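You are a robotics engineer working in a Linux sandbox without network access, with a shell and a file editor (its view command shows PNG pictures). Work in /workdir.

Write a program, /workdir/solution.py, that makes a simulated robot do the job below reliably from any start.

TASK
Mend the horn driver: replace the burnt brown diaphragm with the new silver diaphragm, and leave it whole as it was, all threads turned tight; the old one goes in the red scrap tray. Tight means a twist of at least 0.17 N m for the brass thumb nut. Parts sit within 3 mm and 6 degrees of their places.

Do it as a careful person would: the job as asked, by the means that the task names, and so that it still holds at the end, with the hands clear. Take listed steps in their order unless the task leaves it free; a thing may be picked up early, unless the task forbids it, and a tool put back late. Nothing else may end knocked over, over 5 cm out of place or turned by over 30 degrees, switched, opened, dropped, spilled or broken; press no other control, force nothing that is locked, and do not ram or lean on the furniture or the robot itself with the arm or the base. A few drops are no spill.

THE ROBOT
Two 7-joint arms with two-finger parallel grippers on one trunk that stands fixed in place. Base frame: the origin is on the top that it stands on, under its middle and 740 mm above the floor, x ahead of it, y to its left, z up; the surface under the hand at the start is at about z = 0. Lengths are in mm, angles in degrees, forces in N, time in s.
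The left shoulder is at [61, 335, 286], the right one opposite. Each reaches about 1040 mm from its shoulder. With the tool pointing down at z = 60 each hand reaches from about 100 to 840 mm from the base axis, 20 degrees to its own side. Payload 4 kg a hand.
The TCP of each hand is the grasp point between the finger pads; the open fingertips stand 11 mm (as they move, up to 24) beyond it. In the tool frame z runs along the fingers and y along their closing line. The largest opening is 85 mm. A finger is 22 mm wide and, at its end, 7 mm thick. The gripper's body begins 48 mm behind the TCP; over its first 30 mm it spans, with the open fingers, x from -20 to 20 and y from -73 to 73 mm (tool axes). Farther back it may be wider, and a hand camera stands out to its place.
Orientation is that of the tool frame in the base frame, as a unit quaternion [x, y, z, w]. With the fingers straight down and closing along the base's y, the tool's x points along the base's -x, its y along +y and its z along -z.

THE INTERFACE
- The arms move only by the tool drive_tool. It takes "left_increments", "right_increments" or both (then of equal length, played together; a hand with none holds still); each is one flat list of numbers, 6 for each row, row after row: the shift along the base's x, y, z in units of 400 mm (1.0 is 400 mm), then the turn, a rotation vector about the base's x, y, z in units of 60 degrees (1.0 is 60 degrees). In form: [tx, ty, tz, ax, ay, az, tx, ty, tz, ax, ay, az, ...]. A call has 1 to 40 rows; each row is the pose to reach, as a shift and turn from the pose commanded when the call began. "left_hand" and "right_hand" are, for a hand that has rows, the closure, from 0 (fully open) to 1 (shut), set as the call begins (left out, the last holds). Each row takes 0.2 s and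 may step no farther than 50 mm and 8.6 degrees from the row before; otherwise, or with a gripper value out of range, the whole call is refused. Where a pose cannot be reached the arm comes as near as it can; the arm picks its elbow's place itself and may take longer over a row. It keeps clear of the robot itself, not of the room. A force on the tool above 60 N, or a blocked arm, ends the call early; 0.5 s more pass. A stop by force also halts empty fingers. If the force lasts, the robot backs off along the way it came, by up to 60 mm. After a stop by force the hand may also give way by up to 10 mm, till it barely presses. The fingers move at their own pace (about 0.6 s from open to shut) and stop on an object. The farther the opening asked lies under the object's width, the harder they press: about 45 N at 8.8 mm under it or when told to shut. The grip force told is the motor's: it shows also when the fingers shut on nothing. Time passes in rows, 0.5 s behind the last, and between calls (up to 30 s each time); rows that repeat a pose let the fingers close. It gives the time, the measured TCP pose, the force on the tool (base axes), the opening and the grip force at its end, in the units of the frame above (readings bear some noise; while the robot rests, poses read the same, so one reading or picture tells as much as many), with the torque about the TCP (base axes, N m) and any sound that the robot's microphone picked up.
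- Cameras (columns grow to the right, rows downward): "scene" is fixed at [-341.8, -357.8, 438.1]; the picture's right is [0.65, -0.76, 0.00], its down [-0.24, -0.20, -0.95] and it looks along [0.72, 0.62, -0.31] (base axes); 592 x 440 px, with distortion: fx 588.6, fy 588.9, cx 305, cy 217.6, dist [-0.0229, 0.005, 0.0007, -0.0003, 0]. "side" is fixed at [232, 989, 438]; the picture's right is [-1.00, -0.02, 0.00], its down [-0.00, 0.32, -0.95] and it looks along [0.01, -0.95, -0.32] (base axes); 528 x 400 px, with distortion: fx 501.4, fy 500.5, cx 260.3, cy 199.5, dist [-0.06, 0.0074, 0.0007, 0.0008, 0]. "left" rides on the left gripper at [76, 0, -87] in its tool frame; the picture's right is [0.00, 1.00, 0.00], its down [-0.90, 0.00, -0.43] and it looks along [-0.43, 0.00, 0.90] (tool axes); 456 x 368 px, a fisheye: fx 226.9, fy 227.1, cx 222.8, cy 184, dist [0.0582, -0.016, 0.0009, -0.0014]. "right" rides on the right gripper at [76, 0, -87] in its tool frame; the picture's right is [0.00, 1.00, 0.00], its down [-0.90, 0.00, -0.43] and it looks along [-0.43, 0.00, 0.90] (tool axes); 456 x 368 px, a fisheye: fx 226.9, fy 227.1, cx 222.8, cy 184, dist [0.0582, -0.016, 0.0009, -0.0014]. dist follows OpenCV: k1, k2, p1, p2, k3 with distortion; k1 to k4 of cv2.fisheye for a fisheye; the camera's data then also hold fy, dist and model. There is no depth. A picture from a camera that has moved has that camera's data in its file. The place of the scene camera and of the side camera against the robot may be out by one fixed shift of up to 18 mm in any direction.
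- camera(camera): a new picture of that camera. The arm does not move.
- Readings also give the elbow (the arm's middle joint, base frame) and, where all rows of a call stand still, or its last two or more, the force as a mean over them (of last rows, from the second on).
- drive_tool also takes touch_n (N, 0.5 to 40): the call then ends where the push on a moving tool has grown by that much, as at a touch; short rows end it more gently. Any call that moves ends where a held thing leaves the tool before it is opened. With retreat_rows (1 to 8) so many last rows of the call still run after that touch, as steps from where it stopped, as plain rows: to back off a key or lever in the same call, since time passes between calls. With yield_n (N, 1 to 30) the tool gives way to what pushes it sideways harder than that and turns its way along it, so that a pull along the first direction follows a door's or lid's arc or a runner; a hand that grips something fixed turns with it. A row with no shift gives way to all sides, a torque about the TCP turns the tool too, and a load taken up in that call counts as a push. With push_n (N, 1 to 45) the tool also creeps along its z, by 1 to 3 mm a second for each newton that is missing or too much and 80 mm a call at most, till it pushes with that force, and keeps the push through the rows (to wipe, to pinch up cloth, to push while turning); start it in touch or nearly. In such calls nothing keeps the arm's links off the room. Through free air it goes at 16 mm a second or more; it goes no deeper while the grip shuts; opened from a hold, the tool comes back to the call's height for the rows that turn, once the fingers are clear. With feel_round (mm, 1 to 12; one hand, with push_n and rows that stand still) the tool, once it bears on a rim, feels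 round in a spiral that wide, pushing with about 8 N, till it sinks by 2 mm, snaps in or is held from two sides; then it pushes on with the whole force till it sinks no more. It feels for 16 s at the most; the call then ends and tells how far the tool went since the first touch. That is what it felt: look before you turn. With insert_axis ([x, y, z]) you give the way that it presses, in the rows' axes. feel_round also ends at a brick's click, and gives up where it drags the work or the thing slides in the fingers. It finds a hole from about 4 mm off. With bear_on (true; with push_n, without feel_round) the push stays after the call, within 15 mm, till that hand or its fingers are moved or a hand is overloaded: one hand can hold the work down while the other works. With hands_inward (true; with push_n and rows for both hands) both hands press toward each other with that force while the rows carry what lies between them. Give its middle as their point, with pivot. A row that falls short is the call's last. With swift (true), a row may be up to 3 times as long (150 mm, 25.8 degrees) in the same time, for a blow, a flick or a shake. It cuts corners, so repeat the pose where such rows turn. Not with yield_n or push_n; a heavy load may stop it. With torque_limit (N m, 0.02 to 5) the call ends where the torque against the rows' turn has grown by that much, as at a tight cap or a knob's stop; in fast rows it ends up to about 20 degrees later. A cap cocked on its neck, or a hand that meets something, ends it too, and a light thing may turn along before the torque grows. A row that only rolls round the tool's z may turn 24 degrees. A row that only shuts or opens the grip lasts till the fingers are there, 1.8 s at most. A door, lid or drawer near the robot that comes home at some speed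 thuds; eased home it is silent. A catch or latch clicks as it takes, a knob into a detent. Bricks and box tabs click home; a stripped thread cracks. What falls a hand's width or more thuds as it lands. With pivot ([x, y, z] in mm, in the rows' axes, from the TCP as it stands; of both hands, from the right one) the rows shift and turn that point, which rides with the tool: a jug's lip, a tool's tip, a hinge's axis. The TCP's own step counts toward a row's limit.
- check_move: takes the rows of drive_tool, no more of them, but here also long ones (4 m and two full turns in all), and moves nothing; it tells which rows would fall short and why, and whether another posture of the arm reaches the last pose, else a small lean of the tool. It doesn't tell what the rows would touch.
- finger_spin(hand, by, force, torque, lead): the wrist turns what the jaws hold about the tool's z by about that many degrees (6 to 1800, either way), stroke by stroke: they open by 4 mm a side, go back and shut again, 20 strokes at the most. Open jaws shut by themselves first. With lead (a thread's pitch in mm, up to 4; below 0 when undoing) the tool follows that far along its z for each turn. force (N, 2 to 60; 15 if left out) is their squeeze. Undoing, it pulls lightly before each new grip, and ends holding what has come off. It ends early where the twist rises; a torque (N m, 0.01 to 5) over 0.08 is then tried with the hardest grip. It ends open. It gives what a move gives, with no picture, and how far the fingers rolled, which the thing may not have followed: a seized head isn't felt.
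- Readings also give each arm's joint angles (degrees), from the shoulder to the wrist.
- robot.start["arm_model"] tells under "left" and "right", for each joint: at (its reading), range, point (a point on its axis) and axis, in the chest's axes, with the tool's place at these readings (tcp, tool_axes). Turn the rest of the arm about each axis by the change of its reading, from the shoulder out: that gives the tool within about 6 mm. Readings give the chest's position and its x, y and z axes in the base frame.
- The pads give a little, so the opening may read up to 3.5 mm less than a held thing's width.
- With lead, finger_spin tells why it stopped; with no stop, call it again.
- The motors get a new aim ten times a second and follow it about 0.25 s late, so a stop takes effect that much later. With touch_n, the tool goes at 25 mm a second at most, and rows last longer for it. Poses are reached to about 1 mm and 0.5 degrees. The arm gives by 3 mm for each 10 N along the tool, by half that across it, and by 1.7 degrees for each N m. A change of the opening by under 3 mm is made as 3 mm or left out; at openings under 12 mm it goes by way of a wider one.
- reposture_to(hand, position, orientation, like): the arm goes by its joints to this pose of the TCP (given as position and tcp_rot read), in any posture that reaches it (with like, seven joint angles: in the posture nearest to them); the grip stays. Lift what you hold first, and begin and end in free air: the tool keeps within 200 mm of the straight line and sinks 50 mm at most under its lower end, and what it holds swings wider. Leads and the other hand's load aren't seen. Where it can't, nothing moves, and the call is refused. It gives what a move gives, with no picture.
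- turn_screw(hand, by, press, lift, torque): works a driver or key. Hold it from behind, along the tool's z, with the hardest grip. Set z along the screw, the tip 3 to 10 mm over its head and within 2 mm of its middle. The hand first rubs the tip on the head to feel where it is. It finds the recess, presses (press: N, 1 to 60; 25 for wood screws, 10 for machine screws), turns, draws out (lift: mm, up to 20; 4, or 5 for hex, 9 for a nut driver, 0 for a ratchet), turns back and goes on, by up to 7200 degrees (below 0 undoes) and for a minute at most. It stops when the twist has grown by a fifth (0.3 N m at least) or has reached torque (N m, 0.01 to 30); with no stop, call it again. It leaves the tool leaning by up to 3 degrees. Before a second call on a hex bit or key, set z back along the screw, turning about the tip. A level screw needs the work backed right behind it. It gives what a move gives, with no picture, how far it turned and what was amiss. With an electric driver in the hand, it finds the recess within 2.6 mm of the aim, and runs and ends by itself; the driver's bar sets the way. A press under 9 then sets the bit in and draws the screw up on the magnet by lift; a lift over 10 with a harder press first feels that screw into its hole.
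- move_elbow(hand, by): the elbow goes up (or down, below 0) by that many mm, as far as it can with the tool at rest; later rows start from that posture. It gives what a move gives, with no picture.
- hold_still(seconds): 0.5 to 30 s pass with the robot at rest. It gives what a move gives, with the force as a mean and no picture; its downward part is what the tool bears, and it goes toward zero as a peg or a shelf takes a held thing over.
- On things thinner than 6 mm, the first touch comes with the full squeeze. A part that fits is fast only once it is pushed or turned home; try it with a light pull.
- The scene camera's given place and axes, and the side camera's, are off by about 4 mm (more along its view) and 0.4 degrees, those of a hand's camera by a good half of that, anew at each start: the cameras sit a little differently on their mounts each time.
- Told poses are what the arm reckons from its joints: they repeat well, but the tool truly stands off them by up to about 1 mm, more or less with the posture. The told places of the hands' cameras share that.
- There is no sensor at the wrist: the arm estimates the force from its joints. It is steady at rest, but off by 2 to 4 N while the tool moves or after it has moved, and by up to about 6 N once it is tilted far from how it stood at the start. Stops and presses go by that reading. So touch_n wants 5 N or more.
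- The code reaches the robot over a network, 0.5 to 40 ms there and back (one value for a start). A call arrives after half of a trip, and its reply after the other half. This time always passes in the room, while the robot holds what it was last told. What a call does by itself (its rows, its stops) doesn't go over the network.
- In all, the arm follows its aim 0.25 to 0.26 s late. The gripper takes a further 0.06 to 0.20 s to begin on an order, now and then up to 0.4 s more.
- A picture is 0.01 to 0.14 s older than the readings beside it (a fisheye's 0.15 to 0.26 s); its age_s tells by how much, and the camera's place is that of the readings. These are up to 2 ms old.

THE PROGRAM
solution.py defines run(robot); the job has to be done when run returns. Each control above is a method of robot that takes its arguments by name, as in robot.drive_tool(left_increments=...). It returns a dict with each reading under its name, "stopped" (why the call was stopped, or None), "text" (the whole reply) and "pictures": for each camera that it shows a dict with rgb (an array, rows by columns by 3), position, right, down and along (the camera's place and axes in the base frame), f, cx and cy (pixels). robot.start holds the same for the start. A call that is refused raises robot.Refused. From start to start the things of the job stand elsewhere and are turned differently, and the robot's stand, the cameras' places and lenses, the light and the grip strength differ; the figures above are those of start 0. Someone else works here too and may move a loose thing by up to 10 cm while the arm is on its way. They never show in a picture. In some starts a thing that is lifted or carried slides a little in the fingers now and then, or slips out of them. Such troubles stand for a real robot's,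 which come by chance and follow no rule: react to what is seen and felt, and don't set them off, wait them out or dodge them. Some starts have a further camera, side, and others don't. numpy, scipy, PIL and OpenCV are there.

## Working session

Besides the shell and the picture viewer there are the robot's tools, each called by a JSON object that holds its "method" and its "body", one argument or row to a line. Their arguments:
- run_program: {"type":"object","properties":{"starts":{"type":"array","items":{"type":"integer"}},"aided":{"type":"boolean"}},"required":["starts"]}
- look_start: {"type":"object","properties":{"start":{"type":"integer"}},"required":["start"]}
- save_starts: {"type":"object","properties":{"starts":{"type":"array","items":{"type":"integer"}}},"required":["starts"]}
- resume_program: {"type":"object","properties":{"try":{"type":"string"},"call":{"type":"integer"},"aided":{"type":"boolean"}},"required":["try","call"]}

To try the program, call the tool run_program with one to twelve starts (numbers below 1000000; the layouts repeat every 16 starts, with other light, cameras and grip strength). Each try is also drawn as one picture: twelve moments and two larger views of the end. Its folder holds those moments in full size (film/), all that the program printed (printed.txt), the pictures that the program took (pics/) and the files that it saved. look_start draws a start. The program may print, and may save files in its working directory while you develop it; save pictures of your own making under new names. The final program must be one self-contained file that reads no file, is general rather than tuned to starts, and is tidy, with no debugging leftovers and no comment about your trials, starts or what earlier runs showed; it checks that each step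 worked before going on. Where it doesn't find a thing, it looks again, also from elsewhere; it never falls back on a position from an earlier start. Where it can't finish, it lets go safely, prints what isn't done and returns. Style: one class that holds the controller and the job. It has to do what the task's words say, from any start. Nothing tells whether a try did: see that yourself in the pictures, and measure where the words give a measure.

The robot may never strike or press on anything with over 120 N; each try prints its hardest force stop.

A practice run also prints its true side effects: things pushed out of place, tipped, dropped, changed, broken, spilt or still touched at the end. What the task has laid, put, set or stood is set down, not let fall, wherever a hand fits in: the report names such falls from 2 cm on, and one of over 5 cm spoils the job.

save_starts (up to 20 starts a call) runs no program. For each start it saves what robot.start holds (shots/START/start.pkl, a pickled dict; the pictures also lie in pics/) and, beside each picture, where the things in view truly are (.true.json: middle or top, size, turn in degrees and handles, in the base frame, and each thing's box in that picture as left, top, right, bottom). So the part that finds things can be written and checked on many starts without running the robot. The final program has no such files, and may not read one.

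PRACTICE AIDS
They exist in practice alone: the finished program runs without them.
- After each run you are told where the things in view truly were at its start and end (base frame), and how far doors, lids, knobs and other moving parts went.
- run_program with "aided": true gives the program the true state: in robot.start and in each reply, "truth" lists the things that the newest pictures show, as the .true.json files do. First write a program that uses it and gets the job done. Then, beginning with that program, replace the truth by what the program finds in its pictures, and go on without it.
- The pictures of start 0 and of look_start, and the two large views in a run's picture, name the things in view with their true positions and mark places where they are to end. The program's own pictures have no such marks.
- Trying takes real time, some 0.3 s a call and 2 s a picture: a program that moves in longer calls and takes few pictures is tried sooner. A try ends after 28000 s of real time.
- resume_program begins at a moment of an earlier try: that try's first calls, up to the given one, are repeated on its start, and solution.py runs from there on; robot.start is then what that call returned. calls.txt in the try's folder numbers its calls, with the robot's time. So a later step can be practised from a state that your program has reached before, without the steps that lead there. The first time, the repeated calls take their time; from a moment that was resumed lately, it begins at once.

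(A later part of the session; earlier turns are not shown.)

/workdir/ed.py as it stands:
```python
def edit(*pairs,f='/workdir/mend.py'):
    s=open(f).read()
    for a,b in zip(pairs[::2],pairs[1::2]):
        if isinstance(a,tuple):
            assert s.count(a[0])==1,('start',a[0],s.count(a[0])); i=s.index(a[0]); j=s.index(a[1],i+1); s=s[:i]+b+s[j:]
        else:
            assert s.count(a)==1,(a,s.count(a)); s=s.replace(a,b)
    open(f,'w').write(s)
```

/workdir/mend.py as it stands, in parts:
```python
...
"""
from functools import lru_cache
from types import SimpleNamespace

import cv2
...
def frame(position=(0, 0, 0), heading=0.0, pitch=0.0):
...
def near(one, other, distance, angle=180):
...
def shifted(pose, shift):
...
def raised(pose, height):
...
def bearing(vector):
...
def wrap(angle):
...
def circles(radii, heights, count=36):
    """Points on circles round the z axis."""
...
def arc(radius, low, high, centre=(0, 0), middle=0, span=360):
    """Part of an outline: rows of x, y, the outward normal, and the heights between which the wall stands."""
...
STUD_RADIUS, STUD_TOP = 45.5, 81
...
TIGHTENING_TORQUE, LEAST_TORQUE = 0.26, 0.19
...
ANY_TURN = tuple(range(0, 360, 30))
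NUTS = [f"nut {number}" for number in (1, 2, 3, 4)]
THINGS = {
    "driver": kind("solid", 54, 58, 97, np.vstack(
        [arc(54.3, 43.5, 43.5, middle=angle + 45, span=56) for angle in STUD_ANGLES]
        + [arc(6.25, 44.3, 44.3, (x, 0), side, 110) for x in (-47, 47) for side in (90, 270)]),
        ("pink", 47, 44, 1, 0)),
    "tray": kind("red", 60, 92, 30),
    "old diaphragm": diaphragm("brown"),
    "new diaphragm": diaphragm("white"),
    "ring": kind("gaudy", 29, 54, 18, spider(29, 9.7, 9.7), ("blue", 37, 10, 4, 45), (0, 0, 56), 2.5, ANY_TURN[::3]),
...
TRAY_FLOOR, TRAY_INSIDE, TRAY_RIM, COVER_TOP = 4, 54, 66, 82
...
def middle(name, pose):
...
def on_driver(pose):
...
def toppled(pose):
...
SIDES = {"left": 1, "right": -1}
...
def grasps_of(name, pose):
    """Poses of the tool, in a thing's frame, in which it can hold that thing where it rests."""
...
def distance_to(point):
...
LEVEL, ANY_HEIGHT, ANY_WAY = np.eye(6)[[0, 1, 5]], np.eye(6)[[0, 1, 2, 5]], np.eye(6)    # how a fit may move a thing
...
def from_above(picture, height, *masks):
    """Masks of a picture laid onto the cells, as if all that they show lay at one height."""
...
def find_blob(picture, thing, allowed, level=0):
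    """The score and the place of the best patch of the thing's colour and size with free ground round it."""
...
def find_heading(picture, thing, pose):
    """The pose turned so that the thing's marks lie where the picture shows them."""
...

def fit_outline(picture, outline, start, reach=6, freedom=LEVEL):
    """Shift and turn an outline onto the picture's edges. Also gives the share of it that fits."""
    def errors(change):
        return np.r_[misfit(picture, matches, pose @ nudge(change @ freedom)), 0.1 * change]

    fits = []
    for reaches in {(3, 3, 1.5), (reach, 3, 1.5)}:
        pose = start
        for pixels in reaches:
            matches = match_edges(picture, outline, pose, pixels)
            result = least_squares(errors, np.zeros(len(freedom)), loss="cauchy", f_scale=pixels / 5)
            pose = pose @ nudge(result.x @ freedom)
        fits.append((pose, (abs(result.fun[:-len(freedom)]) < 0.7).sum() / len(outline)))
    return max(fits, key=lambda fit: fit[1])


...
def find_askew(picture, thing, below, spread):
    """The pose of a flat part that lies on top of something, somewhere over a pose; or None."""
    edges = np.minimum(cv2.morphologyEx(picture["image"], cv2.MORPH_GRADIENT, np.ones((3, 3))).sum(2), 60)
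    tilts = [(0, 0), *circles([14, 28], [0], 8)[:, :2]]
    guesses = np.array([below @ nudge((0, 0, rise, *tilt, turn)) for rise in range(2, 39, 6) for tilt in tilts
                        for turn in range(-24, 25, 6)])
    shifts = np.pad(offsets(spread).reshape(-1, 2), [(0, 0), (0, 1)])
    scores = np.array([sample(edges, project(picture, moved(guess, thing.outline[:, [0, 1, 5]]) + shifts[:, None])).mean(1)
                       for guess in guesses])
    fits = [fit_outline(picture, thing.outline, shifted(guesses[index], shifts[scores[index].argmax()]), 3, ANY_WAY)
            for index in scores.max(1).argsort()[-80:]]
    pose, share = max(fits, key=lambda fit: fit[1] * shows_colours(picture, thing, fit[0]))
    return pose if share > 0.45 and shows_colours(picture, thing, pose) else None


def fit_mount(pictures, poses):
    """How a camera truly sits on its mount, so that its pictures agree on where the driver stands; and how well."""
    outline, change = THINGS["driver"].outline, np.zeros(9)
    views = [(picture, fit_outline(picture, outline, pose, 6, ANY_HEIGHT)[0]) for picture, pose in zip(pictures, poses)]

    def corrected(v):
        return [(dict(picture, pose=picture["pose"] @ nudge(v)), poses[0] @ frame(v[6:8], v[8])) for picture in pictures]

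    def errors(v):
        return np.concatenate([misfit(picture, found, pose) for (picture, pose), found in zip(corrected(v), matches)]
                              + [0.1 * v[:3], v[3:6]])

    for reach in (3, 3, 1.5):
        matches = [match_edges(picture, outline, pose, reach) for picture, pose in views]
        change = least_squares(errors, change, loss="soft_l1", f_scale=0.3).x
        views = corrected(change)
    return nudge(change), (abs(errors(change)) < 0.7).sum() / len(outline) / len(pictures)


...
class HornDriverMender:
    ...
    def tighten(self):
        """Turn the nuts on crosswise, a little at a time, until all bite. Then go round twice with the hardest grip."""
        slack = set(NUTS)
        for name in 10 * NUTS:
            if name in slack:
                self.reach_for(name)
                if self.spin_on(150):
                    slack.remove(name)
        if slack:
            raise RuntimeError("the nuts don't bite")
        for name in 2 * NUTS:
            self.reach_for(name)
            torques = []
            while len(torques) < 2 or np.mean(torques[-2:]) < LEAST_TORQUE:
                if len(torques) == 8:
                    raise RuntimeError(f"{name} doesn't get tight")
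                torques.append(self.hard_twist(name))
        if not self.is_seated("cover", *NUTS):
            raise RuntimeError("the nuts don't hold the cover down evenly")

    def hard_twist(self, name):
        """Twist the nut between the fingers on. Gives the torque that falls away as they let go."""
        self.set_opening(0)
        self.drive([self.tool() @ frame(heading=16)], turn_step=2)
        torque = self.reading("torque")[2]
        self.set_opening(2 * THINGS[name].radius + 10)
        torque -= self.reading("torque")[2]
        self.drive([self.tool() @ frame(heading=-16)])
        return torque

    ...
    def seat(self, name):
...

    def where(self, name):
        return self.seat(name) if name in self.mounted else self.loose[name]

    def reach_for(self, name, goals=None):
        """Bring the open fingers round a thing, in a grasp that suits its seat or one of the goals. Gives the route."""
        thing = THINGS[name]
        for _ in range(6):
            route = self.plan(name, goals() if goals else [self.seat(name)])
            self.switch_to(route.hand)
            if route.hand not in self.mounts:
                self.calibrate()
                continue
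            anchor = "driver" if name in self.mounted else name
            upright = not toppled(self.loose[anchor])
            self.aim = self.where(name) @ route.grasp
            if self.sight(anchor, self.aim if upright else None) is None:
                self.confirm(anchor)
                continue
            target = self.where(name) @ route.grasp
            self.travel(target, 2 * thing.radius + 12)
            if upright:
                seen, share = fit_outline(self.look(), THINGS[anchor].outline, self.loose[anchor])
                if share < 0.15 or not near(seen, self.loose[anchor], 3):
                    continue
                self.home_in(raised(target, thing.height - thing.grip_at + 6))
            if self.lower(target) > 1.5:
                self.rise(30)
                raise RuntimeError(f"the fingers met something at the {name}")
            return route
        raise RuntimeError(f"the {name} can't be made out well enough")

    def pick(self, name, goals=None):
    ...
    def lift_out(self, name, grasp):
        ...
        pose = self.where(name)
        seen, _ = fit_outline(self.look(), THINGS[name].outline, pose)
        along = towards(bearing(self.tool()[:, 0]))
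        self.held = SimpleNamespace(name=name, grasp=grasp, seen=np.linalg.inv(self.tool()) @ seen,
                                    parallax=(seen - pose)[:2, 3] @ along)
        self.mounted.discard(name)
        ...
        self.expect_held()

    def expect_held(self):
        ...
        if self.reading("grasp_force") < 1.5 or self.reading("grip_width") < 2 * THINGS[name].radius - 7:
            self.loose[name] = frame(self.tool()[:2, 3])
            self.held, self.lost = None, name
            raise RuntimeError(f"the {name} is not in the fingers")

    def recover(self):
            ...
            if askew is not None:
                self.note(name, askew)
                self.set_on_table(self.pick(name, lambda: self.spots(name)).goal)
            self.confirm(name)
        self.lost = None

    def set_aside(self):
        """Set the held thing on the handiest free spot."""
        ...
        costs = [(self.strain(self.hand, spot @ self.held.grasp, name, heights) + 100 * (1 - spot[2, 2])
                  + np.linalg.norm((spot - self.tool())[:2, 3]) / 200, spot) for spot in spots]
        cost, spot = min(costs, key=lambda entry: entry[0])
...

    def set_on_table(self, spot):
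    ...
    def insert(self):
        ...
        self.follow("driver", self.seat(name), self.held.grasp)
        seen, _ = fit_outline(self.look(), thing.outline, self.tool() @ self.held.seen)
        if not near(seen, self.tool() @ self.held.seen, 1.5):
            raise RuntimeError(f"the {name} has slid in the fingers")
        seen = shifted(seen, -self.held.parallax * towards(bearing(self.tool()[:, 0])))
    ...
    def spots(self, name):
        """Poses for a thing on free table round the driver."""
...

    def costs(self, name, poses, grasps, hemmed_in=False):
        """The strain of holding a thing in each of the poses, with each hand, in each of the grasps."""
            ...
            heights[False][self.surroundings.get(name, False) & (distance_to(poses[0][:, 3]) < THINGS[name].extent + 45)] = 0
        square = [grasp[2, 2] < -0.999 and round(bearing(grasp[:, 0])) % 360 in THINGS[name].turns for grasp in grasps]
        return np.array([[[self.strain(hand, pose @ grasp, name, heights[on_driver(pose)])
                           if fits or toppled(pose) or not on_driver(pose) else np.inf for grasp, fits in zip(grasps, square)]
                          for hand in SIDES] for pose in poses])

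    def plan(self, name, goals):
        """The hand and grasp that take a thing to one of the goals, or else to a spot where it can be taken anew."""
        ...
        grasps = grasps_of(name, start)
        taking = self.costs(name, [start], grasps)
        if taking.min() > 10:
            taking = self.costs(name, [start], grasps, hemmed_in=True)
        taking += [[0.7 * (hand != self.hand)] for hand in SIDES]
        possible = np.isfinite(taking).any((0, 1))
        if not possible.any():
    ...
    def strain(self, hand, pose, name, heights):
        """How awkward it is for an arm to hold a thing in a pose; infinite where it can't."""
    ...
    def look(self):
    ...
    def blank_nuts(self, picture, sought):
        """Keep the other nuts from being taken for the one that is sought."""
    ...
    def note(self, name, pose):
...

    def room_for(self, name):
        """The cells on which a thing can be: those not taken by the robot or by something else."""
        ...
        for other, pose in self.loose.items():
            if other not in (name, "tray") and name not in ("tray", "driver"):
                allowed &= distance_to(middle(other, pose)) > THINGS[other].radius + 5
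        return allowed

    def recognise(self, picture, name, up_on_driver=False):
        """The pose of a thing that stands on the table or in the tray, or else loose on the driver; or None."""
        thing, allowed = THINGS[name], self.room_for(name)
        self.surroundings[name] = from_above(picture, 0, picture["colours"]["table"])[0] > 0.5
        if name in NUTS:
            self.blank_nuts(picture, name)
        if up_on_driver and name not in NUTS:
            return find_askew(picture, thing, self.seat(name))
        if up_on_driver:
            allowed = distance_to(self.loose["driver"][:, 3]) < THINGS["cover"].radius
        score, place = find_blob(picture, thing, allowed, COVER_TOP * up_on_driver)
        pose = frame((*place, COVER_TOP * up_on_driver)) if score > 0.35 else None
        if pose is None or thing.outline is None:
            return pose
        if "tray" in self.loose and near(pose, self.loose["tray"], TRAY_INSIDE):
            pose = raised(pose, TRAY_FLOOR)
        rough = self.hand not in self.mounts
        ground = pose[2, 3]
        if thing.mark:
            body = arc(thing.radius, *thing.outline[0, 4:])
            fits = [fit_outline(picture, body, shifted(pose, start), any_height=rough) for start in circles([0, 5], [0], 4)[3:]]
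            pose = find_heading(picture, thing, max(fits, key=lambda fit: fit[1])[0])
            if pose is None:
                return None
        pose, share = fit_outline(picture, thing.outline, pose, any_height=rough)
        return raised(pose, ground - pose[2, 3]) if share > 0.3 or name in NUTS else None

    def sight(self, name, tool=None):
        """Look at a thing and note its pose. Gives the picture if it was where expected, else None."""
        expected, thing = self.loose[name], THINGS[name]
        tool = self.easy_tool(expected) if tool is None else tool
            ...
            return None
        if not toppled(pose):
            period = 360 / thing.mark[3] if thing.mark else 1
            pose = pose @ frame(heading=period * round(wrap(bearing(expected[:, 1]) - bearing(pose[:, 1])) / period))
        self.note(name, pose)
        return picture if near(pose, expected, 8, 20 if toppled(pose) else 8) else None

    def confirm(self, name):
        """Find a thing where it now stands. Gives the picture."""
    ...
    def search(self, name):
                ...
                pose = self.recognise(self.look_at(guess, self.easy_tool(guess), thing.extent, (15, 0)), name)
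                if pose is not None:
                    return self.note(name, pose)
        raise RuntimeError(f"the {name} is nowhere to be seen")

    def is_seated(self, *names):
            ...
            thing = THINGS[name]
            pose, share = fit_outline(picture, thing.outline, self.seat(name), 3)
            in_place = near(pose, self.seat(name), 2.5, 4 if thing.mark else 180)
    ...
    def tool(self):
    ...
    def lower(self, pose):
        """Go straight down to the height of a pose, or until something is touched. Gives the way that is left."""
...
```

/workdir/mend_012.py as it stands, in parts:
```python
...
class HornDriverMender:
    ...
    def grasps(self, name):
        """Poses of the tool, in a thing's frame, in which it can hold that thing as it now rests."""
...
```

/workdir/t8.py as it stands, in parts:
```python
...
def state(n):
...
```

```bash
cd /workdir; cat > e.py <<'E'
from ed import edit
edit('def fit_outline(picture, outline, start, reach=6, freedom=LEVEL):','def fit_outline(picture, outline, *starts, reach=6, freedom=LEVEL):',
'''    for reaches in {(3, 3, 1.5), (reach, 3, 1.5)}:
        pose = start
        for pixels in reaches:
''','''    for pose, widest in product(starts, {3, reach}):
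        for pixels in (widest, 3, 1.5):
''','from functools import lru_cache\n','from functools import lru_cache\nfrom itertools import product\n',
'''shifts[scores[index].argmax()]), 3, ANY_WAY)
            for index in''','''shifts[scores[index].argmax()]),
                        reach=3, freedom=ANY_WAY) for index in''',
'pose, 6, ANY_HEIGHT)','pose, freedom=ANY_HEIGHT)','self.seat(name), 3)','self.seat(name), reach=3)',
('    def recognise(','    def sight('),'''    def recognise(self, picture, name, up_on_driver=False):
        """The pose of a thing that lies on the table or in the tray, or else loose on the driver; or None."""
        thing, allowed = THINGS[name], self.room_for(name)
        self.surroundings[name] = from_above(picture, 0, picture["colours"]["table"])[0] > 0.5
        if name in NUTS:
            self.blank_nuts(picture, name)
        if up_on_driver and name not in NUTS:
            return find_askew(picture, thing, self.seat(name), 25)
        if up_on_driver:
            allowed = distance_to(self.loose["driver"][:, 3]) < THINGS["cover"].radius
        score, place = find_blob(picture, thing, allowed, COVER_TOP * up_on_driver)
        pose = frame((*place, COVER_TOP * up_on_driver)) if score > 0.35 else None
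        if pose is None or thing.outline is None:
            return pose
        if "tray" in self.loose and near(pose, self.loose["tray"], TRAY_INSIDE):
            pose = raised(pose, TRAY_FLOOR)
        ground, freedom = pose[2, 3], LEVEL if self.hand in self.mounts else ANY_HEIGHT
        if thing.mark:
            starts = [shifted(pose, start) for start in circles([0, 5], [0], 4)[3:]]
            pose, _ = fit_outline(picture, arc(thing.radius, *thing.outline[0, 4:]), *starts, freedom=freedom)
            pose = find_heading(picture, thing, pose)
            if pose is None:
                return None
        pose, share = fit_outline(picture, thing.outline, pose, freedom=freedom)
        askew = find_askew(picture, thing, pose, 12) if name == self.lost and thing.mark and share < 0.65 else None
        if askew is not None and askew[2, 3] > ground + 5:
            return askew
        return raised(pose, ground - pose[2, 3]) if share > 0.3 or name in NUTS else None

''',
'''        if not toppled(pose):
            period = 360 / thing.mark[3] if thing.mark else 1
            pose = pose @ frame(heading=period * round(wrap(bearing(expected[:, 1]) - bearing(pose[:, 1])) / period))
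        self.note(name, pose)
        return picture if near(pose, expected, 8, 20 if toppled(pose) else 8) else None
''','''        self.note_sighting(name, pose)
        return picture if near(self.loose[name], expected, 8, 20 if toppled(pose) else 8) else None
''','''                if pose is not None:
                    return self.note(name, pose)
''','''                if pose is not None:
                    return self.note_sighting(name, pose)
''','''    def room_for(self, name):''','''    def note_sighting(self, name, pose):
        """Of the turns of a thing that look alike, note the one that is nearest to its last."""
        mark = THINGS[name].mark
        if mark or not toppled(pose):
            period, last = 360 / mark[3] if mark else 1, self.loose.get(name, pose)
            pose = pose @ frame(heading=period * round(wrap(bearing(last[:, 1]) - bearing(pose[:, 1])) / period))
        self.note(name, pose)

    def room_for(self, name):''',
'''            if other not in (name, "tray") and name not in ("tray", "driver"):
''','''            may_lie_on_it = other == "tray" or (name == self.lost and name not in NUTS and other != "driver")
            if other != name and name not in ("tray", "driver") and not may_lie_on_it:
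''',
'''    def where(self, name):
        return self.seat(name) if name in self.mounted else self.loose[name]
''','''    def perched(self, name):
        """Whether a loose thing lies on top of something else."""
        return name in self.loose and middle(name, self.loose[name])[2] > THINGS[name].height / 2 + TRAY_FLOOR + 0.5

    def where(self, name):
        """The pose in which a thing is to be taken. A flat part that lies askew counts as level with its lowest edge."""
        if name in self.mounted:
            return self.seat(name)
        pose = self.loose[name]
        if name in NUTS or not self.perched(name):
            return pose
        lowest = pose[2, 3] - THINGS[name].radius * np.linalg.norm(pose[2, :2])
        return frame((*middle(name, pose)[:2], max(lowest, 0)), bearing(pose[:, 0]))
''',
'''            upright = not toppled(self.loose[anchor])
''','''            upright = not toppled(self.loose[anchor]) and not self.perched(anchor)
''','''            if self.lower(target) > 1.5:
''','''            if self.lower(target) > (6 if self.perched(name) else 1.5):
''',
'''        seen, _ = fit_outline(self.look(), THINGS[name].outline, pose)
''','''        seen, share = fit_outline(self.look(), THINGS[name].outline, pose)
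''','''                                    parallax=''','''                                    share=share, parallax=''',
'''            self.loose[name] = frame(self.tool()[:2, 3])
''','''            last = self.tool() @ np.linalg.inv(self.held.grasp)
            self.loose[name] = frame(last[:2, 3], bearing(last[:, 0]))
''',
'''                self.note(name, askew)
                self.set_on_table(self.pick(name, lambda: self.spots(name)).goal)
            self.confirm(name)
''','''                self.note(name, askew)
            self.confirm(name)
            if self.perched(name):
                self.set_on_table(self.pick(name, lambda: self.spots(name)).goal)
                self.confirm(name)
''',
'''        seen, _ = fit_outline(self.look(), thing.outline, self.tool() @ self.held.seen)
        if not near(seen, self.tool() @ self.held.seen, 1.5):
''','''        picture, expected = self.look(), self.tool() @ self.held.seen
        seen, share = fit_outline(picture, thing.outline, *[expected @ frame(heading=turn) for turn in (0, -6, 6)])
        if share < 0.6 * self.held.share or not near(seen, expected, 1.5):
''',
('    def costs(','        square = '),'''    def crossings(self, name, place):
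        """How often one thing would be carried over another, to or from the driver, with a thing set on a place."""
        count, hub = 0, self.loose["driver"][:2, 3]
        for other in set(self.loose) - {name, "driver"}:
            (nearer, short), (farther, long) = sorted([(name, place[:2, 3] - hub), (other, self.loose[other][:2, 3] - hub)],
                                                      key=lambda entry: np.linalg.norm(entry[1]))
            along, across = short @ frame(heading=bearing(long))[:2, :2]
            gap = THINGS[nearer].extent + min(THINGS[farther].extent, 54) + 25
            count += along > STUD_RADIUS and abs(across) < gap and (farther not in NUTS or nearer == "tray")
        return count

    def costs(self, name, poses, grasps, squeeze=0):
        """The strain of holding a thing in each of the poses, with each hand, in each of the grasps.

        With a squeeze, what stands next to the thing counts without a margin, and shrunk by so many cells.
        """
        heights = {False: self.heights(name), True: self.heights(name, "driver")}
        if squeeze and name in self.surroundings:
            close = distance_to(poses[0][:, 3]) < THINGS[name].extent + 45
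            heights[False][close] = ndimage.minimum_filter(heights[False] * ~self.surroundings[name], squeeze)[close]
''','''        return np.array([[[self.strain(hand, pose @ grasp, name, heights[on_driver(pose)])
                           if fits or toppled(pose) or not on_driver(pose) else np.inf for grasp, fits in zip(grasps, square)]
                          for hand in SIDES] for pose in poses])
''','''        strains = [[[self.strain(hand, pose @ grasp, name, heights[on_driver(pose)])
                     if fits or toppled(pose) or not on_driver(pose) else np.inf for grasp, fits in zip(grasps, square)]
                    for hand in SIDES] for pose in poses]
        return np.array(strains) + [[[self.crossings(name, pose)]] for pose in poses]
''','''        taking = self.costs(name, [start], grasps)
        if taking.min() > 10:
            taking = self.costs(name, [start], grasps, hemmed_in=True)
        taking += [[0.7 * (hand != self.hand)] for hand in SIDES]
''','''        for squeeze in (0, 1, 5, 11):
            taking = self.costs(name, [start], grasps, squeeze)
            if taking.min() < 10:
                break
        taking += [[0.7 * (hand != self.hand)] for hand in SIDES]
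        if self.perched(name) and name not in NUTS:     # close the fingers along its level line
            taking += [10 * abs((start @ grasp)[:, 1] @ self.loose[name][:, 2]) for grasp in grasps]
''','''                  + np.linalg.norm((spot - self.tool())[:2, 3]) / 200, spot) for spot in spots]''',
'''                  + np.linalg.norm((spot - self.tool())[:2, 3]) / 200 + self.crossings(name, spot), spot) for spot in spots]''',
'''            torques = []
            while len(torques) < 2 or np.mean(torques[-2:]) < LEAST_TORQUE:
                if len(torques) == 8:
                    raise RuntimeError(f"{name} doesn't get tight")
                torques.append(self.hard_twist(name))
''','''            withstood = []
            while sum(withstood) < 2:
                if len(withstood) == 8:
                    raise RuntimeError(f"{name} doesn't get tight")
                withstood.append(self.hard_twist(name) > LEAST_TORQUE)
''','frame(heading=16)], turn_step=2)','frame(heading=30)], turn_step=4)','frame(heading=-16)','frame(heading=-30)')
E
python e.py; cat > t32.py <<'E'
from t8 import *
import mend
def over(m,name,a,b):
    P=np.linspace(a,b,20); hit=np.zeros(20,bool); who=set()
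    for o,p in m.loose.items():
        if o in(name,'driver') or (name in NUTS and o!='tray') or (o=='tray' and name[0]=='o'): continue
        h=np.linalg.norm(P-p[:2,3],axis=1)<(THINGS[name].extent+THINGS[name].radius)/2+(THINGS[o].extent+THINGS[o].radius)/2; hit|=h
    return hit.mean()
tot=[]
for n in map(int,sys.argv[1:]):
    m=state(n); out=[]; t0=time.time()
    def go(name,goals,mount=False):
        for _ in range(4):
            try: r=m.plan(name,goals() if mount or name not in NUTS else [m.seat(name)])
            except RuntimeError as e: out.append('!!'+str(e));return
            m.hand=r.hand; a=m.where(name); m.mounted.discard(name)
            if not mount and name[0]!='o':
                g=grasps_of(name,a)[0] if name in NUTS else r.grasp
                T=a@r.grasp; m.tool=lambda:T; m.held=types.SimpleNamespace(name=name,grasp=g); m.set_on_table=lambda s:setattr(r,'goal',s); m.set_aside(); m.held=None; r.grasp=g
            b=(r.goal@r.grasp@frame((-76,0,0)))[:2,3]; v=over(m,name,a[:2,3],b)
            tot.append((name in NUTS,v))
            if not(name in NUTS and mount): out.append(f"{name[:3]}{r.hand[0]}{'' if r.direct else '*'}{'' if mount else (r.goal-m.loose['driver'])[:2,3]}{v:.1f}".replace('0.0',''))
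            m.note(name,r.goal)
            if r.direct:
                if mount: m.loose.pop(name); m.mounted.add(name)
                return
    for name in NUTS+['cover','ring']: go(name,lambda:m.spots(name))
    go('old diaphragm',lambda:[frame((*m.loose["tray"][:2, 3], TRAY_FLOOR), turn) for turn in ANY_TURN])
    for name in ['new diaphragm','ring','cover']+NUTS: go(name,lambda:[m.seat(name)],True)
    print(n,round(time.time()-t0),'s',' '.join(out).replace('. ',' ').replace('.]',']').replace('  ',' '),flush=True)
T=np.array(tot); print('flat %.3f nuts %.3f'%(T[T[:,0]==0,1].mean(),T[T[:,0]==1,1].mean()))
E
(timeout 550 python t32.py 0 1 2 3 4 5 6 7 > /tmp/a.txt 2>&1 &) ; timeout 550 python t32.py 8 9 10 11 12 13 14 15 > /tmp/b.txt 2>&1; sleep 10; cat /tmp/a.txt /tmp/b.txt
```

```text
0 15 s nutr[ 14 -134] nutr[ 46 174] nutr[192 34] nutr[  9 -221] covr[ 134 -326]0.5 rinr[ 284 -308]0.6 oldr[ 188 -140] newr*0.2 newr rinr0.6 covr0.5
1 11 s nutr[ 0 133] nutr[  0 -134] nutr[-132  0] nutr[110 -77] covr[-110 -110] rinr[110 108] oldr*[-222 -27]0.4 oldl[394 111]0.3 newr rinr covr
2 11 s nutr[ 65 118] nutr[-120 -60] nutr[-128  43] nutr[ 78 -110] covr[ -35 -150] rinr[-195 126]0.4 oldr*[ 152 -187]0.3 oldr[230 43] newr rinr0.5 covr
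3 9 s nutr[-107 -82] nutr[-74 113] nutr[ 96 -94] nutr[-132  26] covr[ 68 126] rinr[ 200 -120]0.5 oldr[ -15 -230] newl0.2 rinl0.2 covl
4 9 s nutr[ -60 -118] nutr[ 75 112] nutr[ 8 114] nutr[ -45 -196] covr[ 290 -296]0.4 rinl[ -80 -281]0.6 oldr[ 97 -281] newr0.2 rinl0.6 covr0.3
5 8 s nutr[ 86 -104] nutr[-107  21] nutr[ 170 -126] nutr[ 113 -194] covr[ 33 134] rinr[ 276 -146]0.6 oldr[ -60 -218] newr0.2 rinr0.5 covr
6 12 s nutr[ 10 134] nutr[134  1] nutr[174 78] nutr[ 52 211] covr[90 98] rinl[ -18 -314] oldl[-204 -257] newl* newr0.6 rinl covr
7 10 s nutr[ 84 -107] nutr[-134  8] nutr[ 68 116] nutr[ 136 -177] covr[ 38 218] rinr[-109 -84]0.1 oldr[ -27 -242] newr* newr rinr covr
flat 0.172 nuts 0.000
8 13 s nutr[ 71 -114] nutr[-114  71] nutr[ -72 -114] nutr[  1 -166] covr[-149 -36] rinr[ 166 -162]0.6 oldl*[131 136] oldr[289 -9] newl0.5 rinr0.5 covr
9 12 s nutr[-112  74] nutr[  0 -134] nutr[-132 -14] nutr[ 90 -102] covr[-168 -116] rinr[ -58 -224] !!no hand can take the old diaphragm where it belongs newr* newr rinr covr
10 12 s nutr[ 96 -94] nutr[-112 -74] nutr[-42 128] nutr[  0 -134] covr[-137  68] rinr[153  0] oldr*[-152 -160]0.3 oldl[356 180]0.1 newl rinr0.1 covr
11 13 s nutr[ 26 -132] nutr[-154  83] nutr[-74 106] nutr[ -54 -170] covr[-140  -7]0.1 rinr[ 78 -224]0.4 oldr*[-114 -242] oldr[282 -70]0.3 newr0.7 rinr0.5 covr
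12 13 s nutr[115 -70] nutr[-115 -70] nutr[-72 113] nutr[-132  18] covr[145 50] rinr[-132 223]0.2 oldr*[185 183]0.1 oldr[375 84] newr rinr0.5 covr
13 9 s nutl[-134  0] nutl[ -74 -112] nutl[-158 -85] nutl[ -26 -188] covl[ 79 -112] rinl[-181 -240]0.4 oldl[190 29] newr0.3 rinr0.5 covr
14 14 s nutl[-134  0] nutl[-134 -88] nutl[-222  18] nutl[-150 -175] covr[ 88 -208]0.1 rinr[-242 -88]0.2 oldr*[ 30 -332]0.4 oldr[ 316 -111]0.3 newr* newr rinr0.5 covr
15 12 s nutr[-78 110] nutr[ -0 -133] nutr[-126 -48] nutr[ -88 -128] covl[ 24 152] rinr[ 30 -236]0.3 oldr*[ 87 -116]0.4 oldr[184 31] newr0.2 rinr0.6 covl
flat 0.164 nuts 0.000
```

```bash
cd /workdir && ls -la | head -80 && wc -l mend.py && cat tail.py && cat ed.py
```

```text
total 632
drwxr-xr-x  7 agent agent  4096 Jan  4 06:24 .
drwxr-xr-x 22 root  root   4096 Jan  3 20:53 ..
drwxr-xr-x  2 agent agent  4096 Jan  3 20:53 __pycache__
-rw-r--r--  1 agent agent  1180 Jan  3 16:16 cam.py
-rw-r--r--  1 agent agent  5607 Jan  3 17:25 dev.py
-rw-r--r--  1 agent agent  1917 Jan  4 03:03 droptest.py
-rw-r--r--  1 agent agent 10045 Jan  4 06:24 e.py
-rw-r--r--  1 agent agent 12422 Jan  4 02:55 e1.py
-rw-r--r--  1 agent agent 12754 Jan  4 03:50 e2.py
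-rw-r--r--  1 agent agent  1061 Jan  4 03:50 e3.py
-rw-r--r--  1 agent agent   361 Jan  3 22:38 ed.py
-rw-r--r--  1 agent agent  1503 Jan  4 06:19 ev.py
-rw-r--r--  1 agent agent   273 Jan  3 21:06 lay.py
-rw-r--r--  1 agent agent  2355 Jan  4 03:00 ld.py
-rw-r--r--  1 agent agent 65401 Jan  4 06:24 mend.py
-rw-r--r--  1 agent agent 54069 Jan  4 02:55 mend_012.py
-rw-r--r--  1 agent agent 62166 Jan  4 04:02 mend_014.py
-rw-r--r--  1 agent agent 62322 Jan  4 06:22 mend_017.py
-rw-r--r--  1 agent agent 46903 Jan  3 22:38 mend_v1.py
-rw-r--r--  1 agent agent   780 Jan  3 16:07 mont.py
drwxr-xr-x  2 agent agent  4096 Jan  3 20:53 pics
-rw-r--r--  1 agent agent   900 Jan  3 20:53 pm.py
drwxr-xr-x 81 agent agent  4096 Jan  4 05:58 runs
drwxr-xr-x 34 agent agent  4096 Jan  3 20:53 shots
-rw-r--r--  1 agent agent 68786 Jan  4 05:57 solution.py
drwxr-xr-x  3 agent agent  4096 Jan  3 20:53 start0
-rw-r--r--  1 agent agent  1989 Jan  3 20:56 t1.py
-rw-r--r--  1 agent agent   726 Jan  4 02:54 t10.py
-rw-r--r--  1 agent agent   721 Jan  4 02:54 t11.py
-rw-r--r--  1 agent agent  1322 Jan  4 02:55 t12.py
-rw-r--r--  1 agent agent   638 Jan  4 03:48 t13.py
-rw-r--r--  1 agent agent  1305 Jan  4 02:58 t14.py
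-rw-r--r--  1 agent agent  1188 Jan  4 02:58 t15.py
-rw-r--r--  1 agent agent   308 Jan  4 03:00 t16.py
-rw-r--r--  1 agent agent  1221 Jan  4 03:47 t17.py
-rw-r--r--  1 agent agent   989 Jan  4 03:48 t18.py
-rw-r--r--  1 agent agent  1909 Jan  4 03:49 t19.py
-rw-r--r--  1 agent agent  2248 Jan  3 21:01 t2.py
-rw-r--r--  1 agent agent   610 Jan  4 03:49 t20.py
-rw-r--r--  1 agent agent   310 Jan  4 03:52 t21.py
-rw-r--r--  1 agent agent   984 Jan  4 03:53 t22.py
-rw-r--r--  1 agent agent  1321 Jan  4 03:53 t23.py
-rw-r--r--  1 agent agent  1651 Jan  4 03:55 t24.py
-rw-r--r--  1 agent agent   552 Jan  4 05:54 t25.py
-rw-r--r--  1 agent agent  1249 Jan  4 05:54 t26.py
-rw-r--r--  1 agent agent   773 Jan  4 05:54 t27.py
-rw-r--r--  1 agent agent  1636 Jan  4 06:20 t28.py
-rw-r--r--  1 agent agent  1718 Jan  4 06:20 t29.py
-rw-r--r--  1 agent agent  1137 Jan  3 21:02 t3.py
-rw-r--r--  1 agent agent   477 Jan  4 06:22 t30.py
-rw-r--r--  1 agent agent  1080 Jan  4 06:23 t31.py
-rw-r--r--  1 agent agent  1982 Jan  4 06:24 t32.py
-rw-r--r--  1 agent agent  3015 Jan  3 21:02 t4.py
-rw-r--r--  1 agent agent  2183 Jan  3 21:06 t5.py
-rw-r--r--  1 agent agent   809 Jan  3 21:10 t6.py
-rw-r--r--  1 agent agent  1213 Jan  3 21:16 t7.py
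-rw-r--r--  1 agent agent  2096 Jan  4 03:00 t8.py
-rw-r--r--  1 agent agent  1240 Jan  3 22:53 t9.py
-rw-r--r--  1 agent agent  4282 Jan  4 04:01 tail.py
-rw-r--r--  1 agent agent  2182 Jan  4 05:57 torqtest.py
-rwxr-xr-x  1 agent agent   344 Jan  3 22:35 tr.sh
-rw-r--r--  1 agent agent  5202 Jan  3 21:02 vis.py
1289 mend.py


# ------------------------------------------------------------------ DEV LOGGING
import pickle, time, traceback
np.set_printoptions(precision=1, suppress=True, linewidth=250)
_T = open("trace.txt", "w"); _D = [0]; _N = [0]; _P = []; _M = [None]; _t = [0.0]; _CAP = [5600]


def _f(v):
    if isinstance(v, np.ndarray) and v.shape == (4, 4):
        return f"<{v[0,3]:.1f} {v[1,3]:.1f} {v[2,3]:.1f} h{bearing(v[:,0]):.1f} t{np.degrees(np.arccos(min(1,abs(v[2,2])))):.1f}>"
    if isinstance(v, dict): return "pic"
    if isinstance(v, SimpleNamespace): return "{" + " ".join(f"{k}={_f(x)}" for k, x in vars(v).items() if k in ("hand", "goal", "direct", "grasp", "name", "colour")) + "}"
    if isinstance(v, (tuple, list)): return "(" + ", ".join(map(_f, v[:6])) + ")"
    if isinstance(v, np.ndarray): return str(v) if v.size < 8 else "arr"
    if isinstance(v, (float, np.floating)): return f"{v:.2f}"
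    if callable(v): return "fn"
    return str(v)


def _log(s):
    _T.write(" " * _D[0] + s + "\n"); _T.flush()


def _wrap(fn, name, skip):
    def w(*a, **k):
        _log(f"> {name} {_f(a[skip:])}"); _D[0] += 1
        try:
            r = fn(*a, **k)
        except Exception as e:
            _D[0] -= 1; _log(f"! {name} {e}"); raise
        _D[0] -= 1
        if r is not None: _log(f"< {name} {_f(r)}")
        return r
    return w


for _n in ("unscrew take_off scrap install screw_on final_twist reach_for lift_out set_aside set_down insert release plan "
           "recognise sight search is_seated calibrate home_in lower survey rest holds_fast hard_twist spin_on tighten bring_to_seat").split():
    if hasattr(HornDriverMender, _n): setattr(HornDriverMender, _n, _wrap(getattr(HornDriverMender, _n), _n, 1))
_fo = fit_outline


def fit_outline(picture, outline, pose, *a, **k):
    r = _fo(picture, outline, pose, *a, **k); _log(f"= fit {_f(pose)} -> {_f(r)}"); return r


_fa = find_attitude


def find_attitude(a, b, g):
    r = _fa(a, b, g)
    _log("= att None" if r is None else f"= att {middle('nut 1', r)} tilt {np.degrees(np.arccos(r[2, 2])):.0f} dir {bearing(r[:, 2]):.0f} {nut_overlap(a, r)[0]:.2f} {nut_overlap(b, r)[0]:.2f}"); return r


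class _Proxy:
    def __init__(s, robot): s.r = robot; s.start = robot.start; s.Refused = robot.Refused

    def __getattr__(s, name):
        def call(**k):
            _N[0] += 1
            if _t[0] > _CAP[0]: raise TimeoutError("cap")
            try:
                r = getattr(s.r, name)(**k)
            except s.r.Refused as e:
                _log(f"#{_N[0]} {name} REFUSED {e}"); raise
            m = _M[0]; h = m.hand
            if name == "camera":
                _P.append(dict(n=_N[0], truth=r.get("truth"), hand=h, readings={a: b for a, b in m.readings.items() if a != "pictures"},
                               mounts=dict(m.mounts), loose=dict(m.loose), mounted=set(m.mounted), held=m.held, leaflet=m.leaflet,
                               bare=np.packbits(m.bare)))
                pickle.dump(_P[-1], open(f"s_{len(_P):03d}.pkl", "wb"))
                _log(f"#{_N[0]} PIC {len(_P)}")
            elif f"{h}_position" in r:
                p = frame(r[f"{h}_position"]); p[:3, :3] = Rotation.from_quat(r[f"{h}_tcp_rot"]).as_matrix(); _t[0] = r["time_s"]
                extra = {a: b for a, b in k.items() if "increments" not in a and a not in ("hand", "position", "orientation")}
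                text = " TEXT " + " ".join(l for l in r["text"].split("\n") if not l.startswith(("left_", "right_", "time", "chest"))) if name == "finger_spin" or "feel_round" in k or "sound" in r["text"] or "heard" in r["text"] else ""
                _log(f"#{_N[0]} {r['time_s']:.0f}s {name[:5]} {_f(p)} F{np.array(r[h + '_wrist_force'])} Tz{r[h + '_torque'][2]} w{r[h + '_grip_width']} g{r[h + '_grasp_force']} "
                     f"J{np.round(r[h + '_joint angles']).astype(int)} {extra or ''}{' STOP ' + r['stopped'] if r['stopped'] else ''}{text}")
            return r
        return call


def run(robot):
    _M[0] = HornDriverMender(_Proxy(robot)); t0 = time.time()
    try:
        _M[0].run()
    except Exception:
        _log(traceback.format_exc()); print("CRASH", traceback.format_exc()[-300:])
    print(f"{_N[0]} calls {len(_P)} pics {_t[0]:.0f}s sim {time.time() - t0:.0f}s real")
def edit(*pairs,f='/workdir/mend.py'):
    s=open(f).read()
    for a,b in zip(pairs[::2],pairs[1::2]):
        if isinstance(a,tuple):
            assert s.count(a[0])==1,('start',a[0],s.count(a[0])); i=s.index(a[0]); j=s.index(a[1],i+1); s=s[:i]+b+s[j:]
        else:
            assert s.count(a)==1,(a,s.count(a)); s=s.replace(a,b)
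    open(f,'w').write(s)
```

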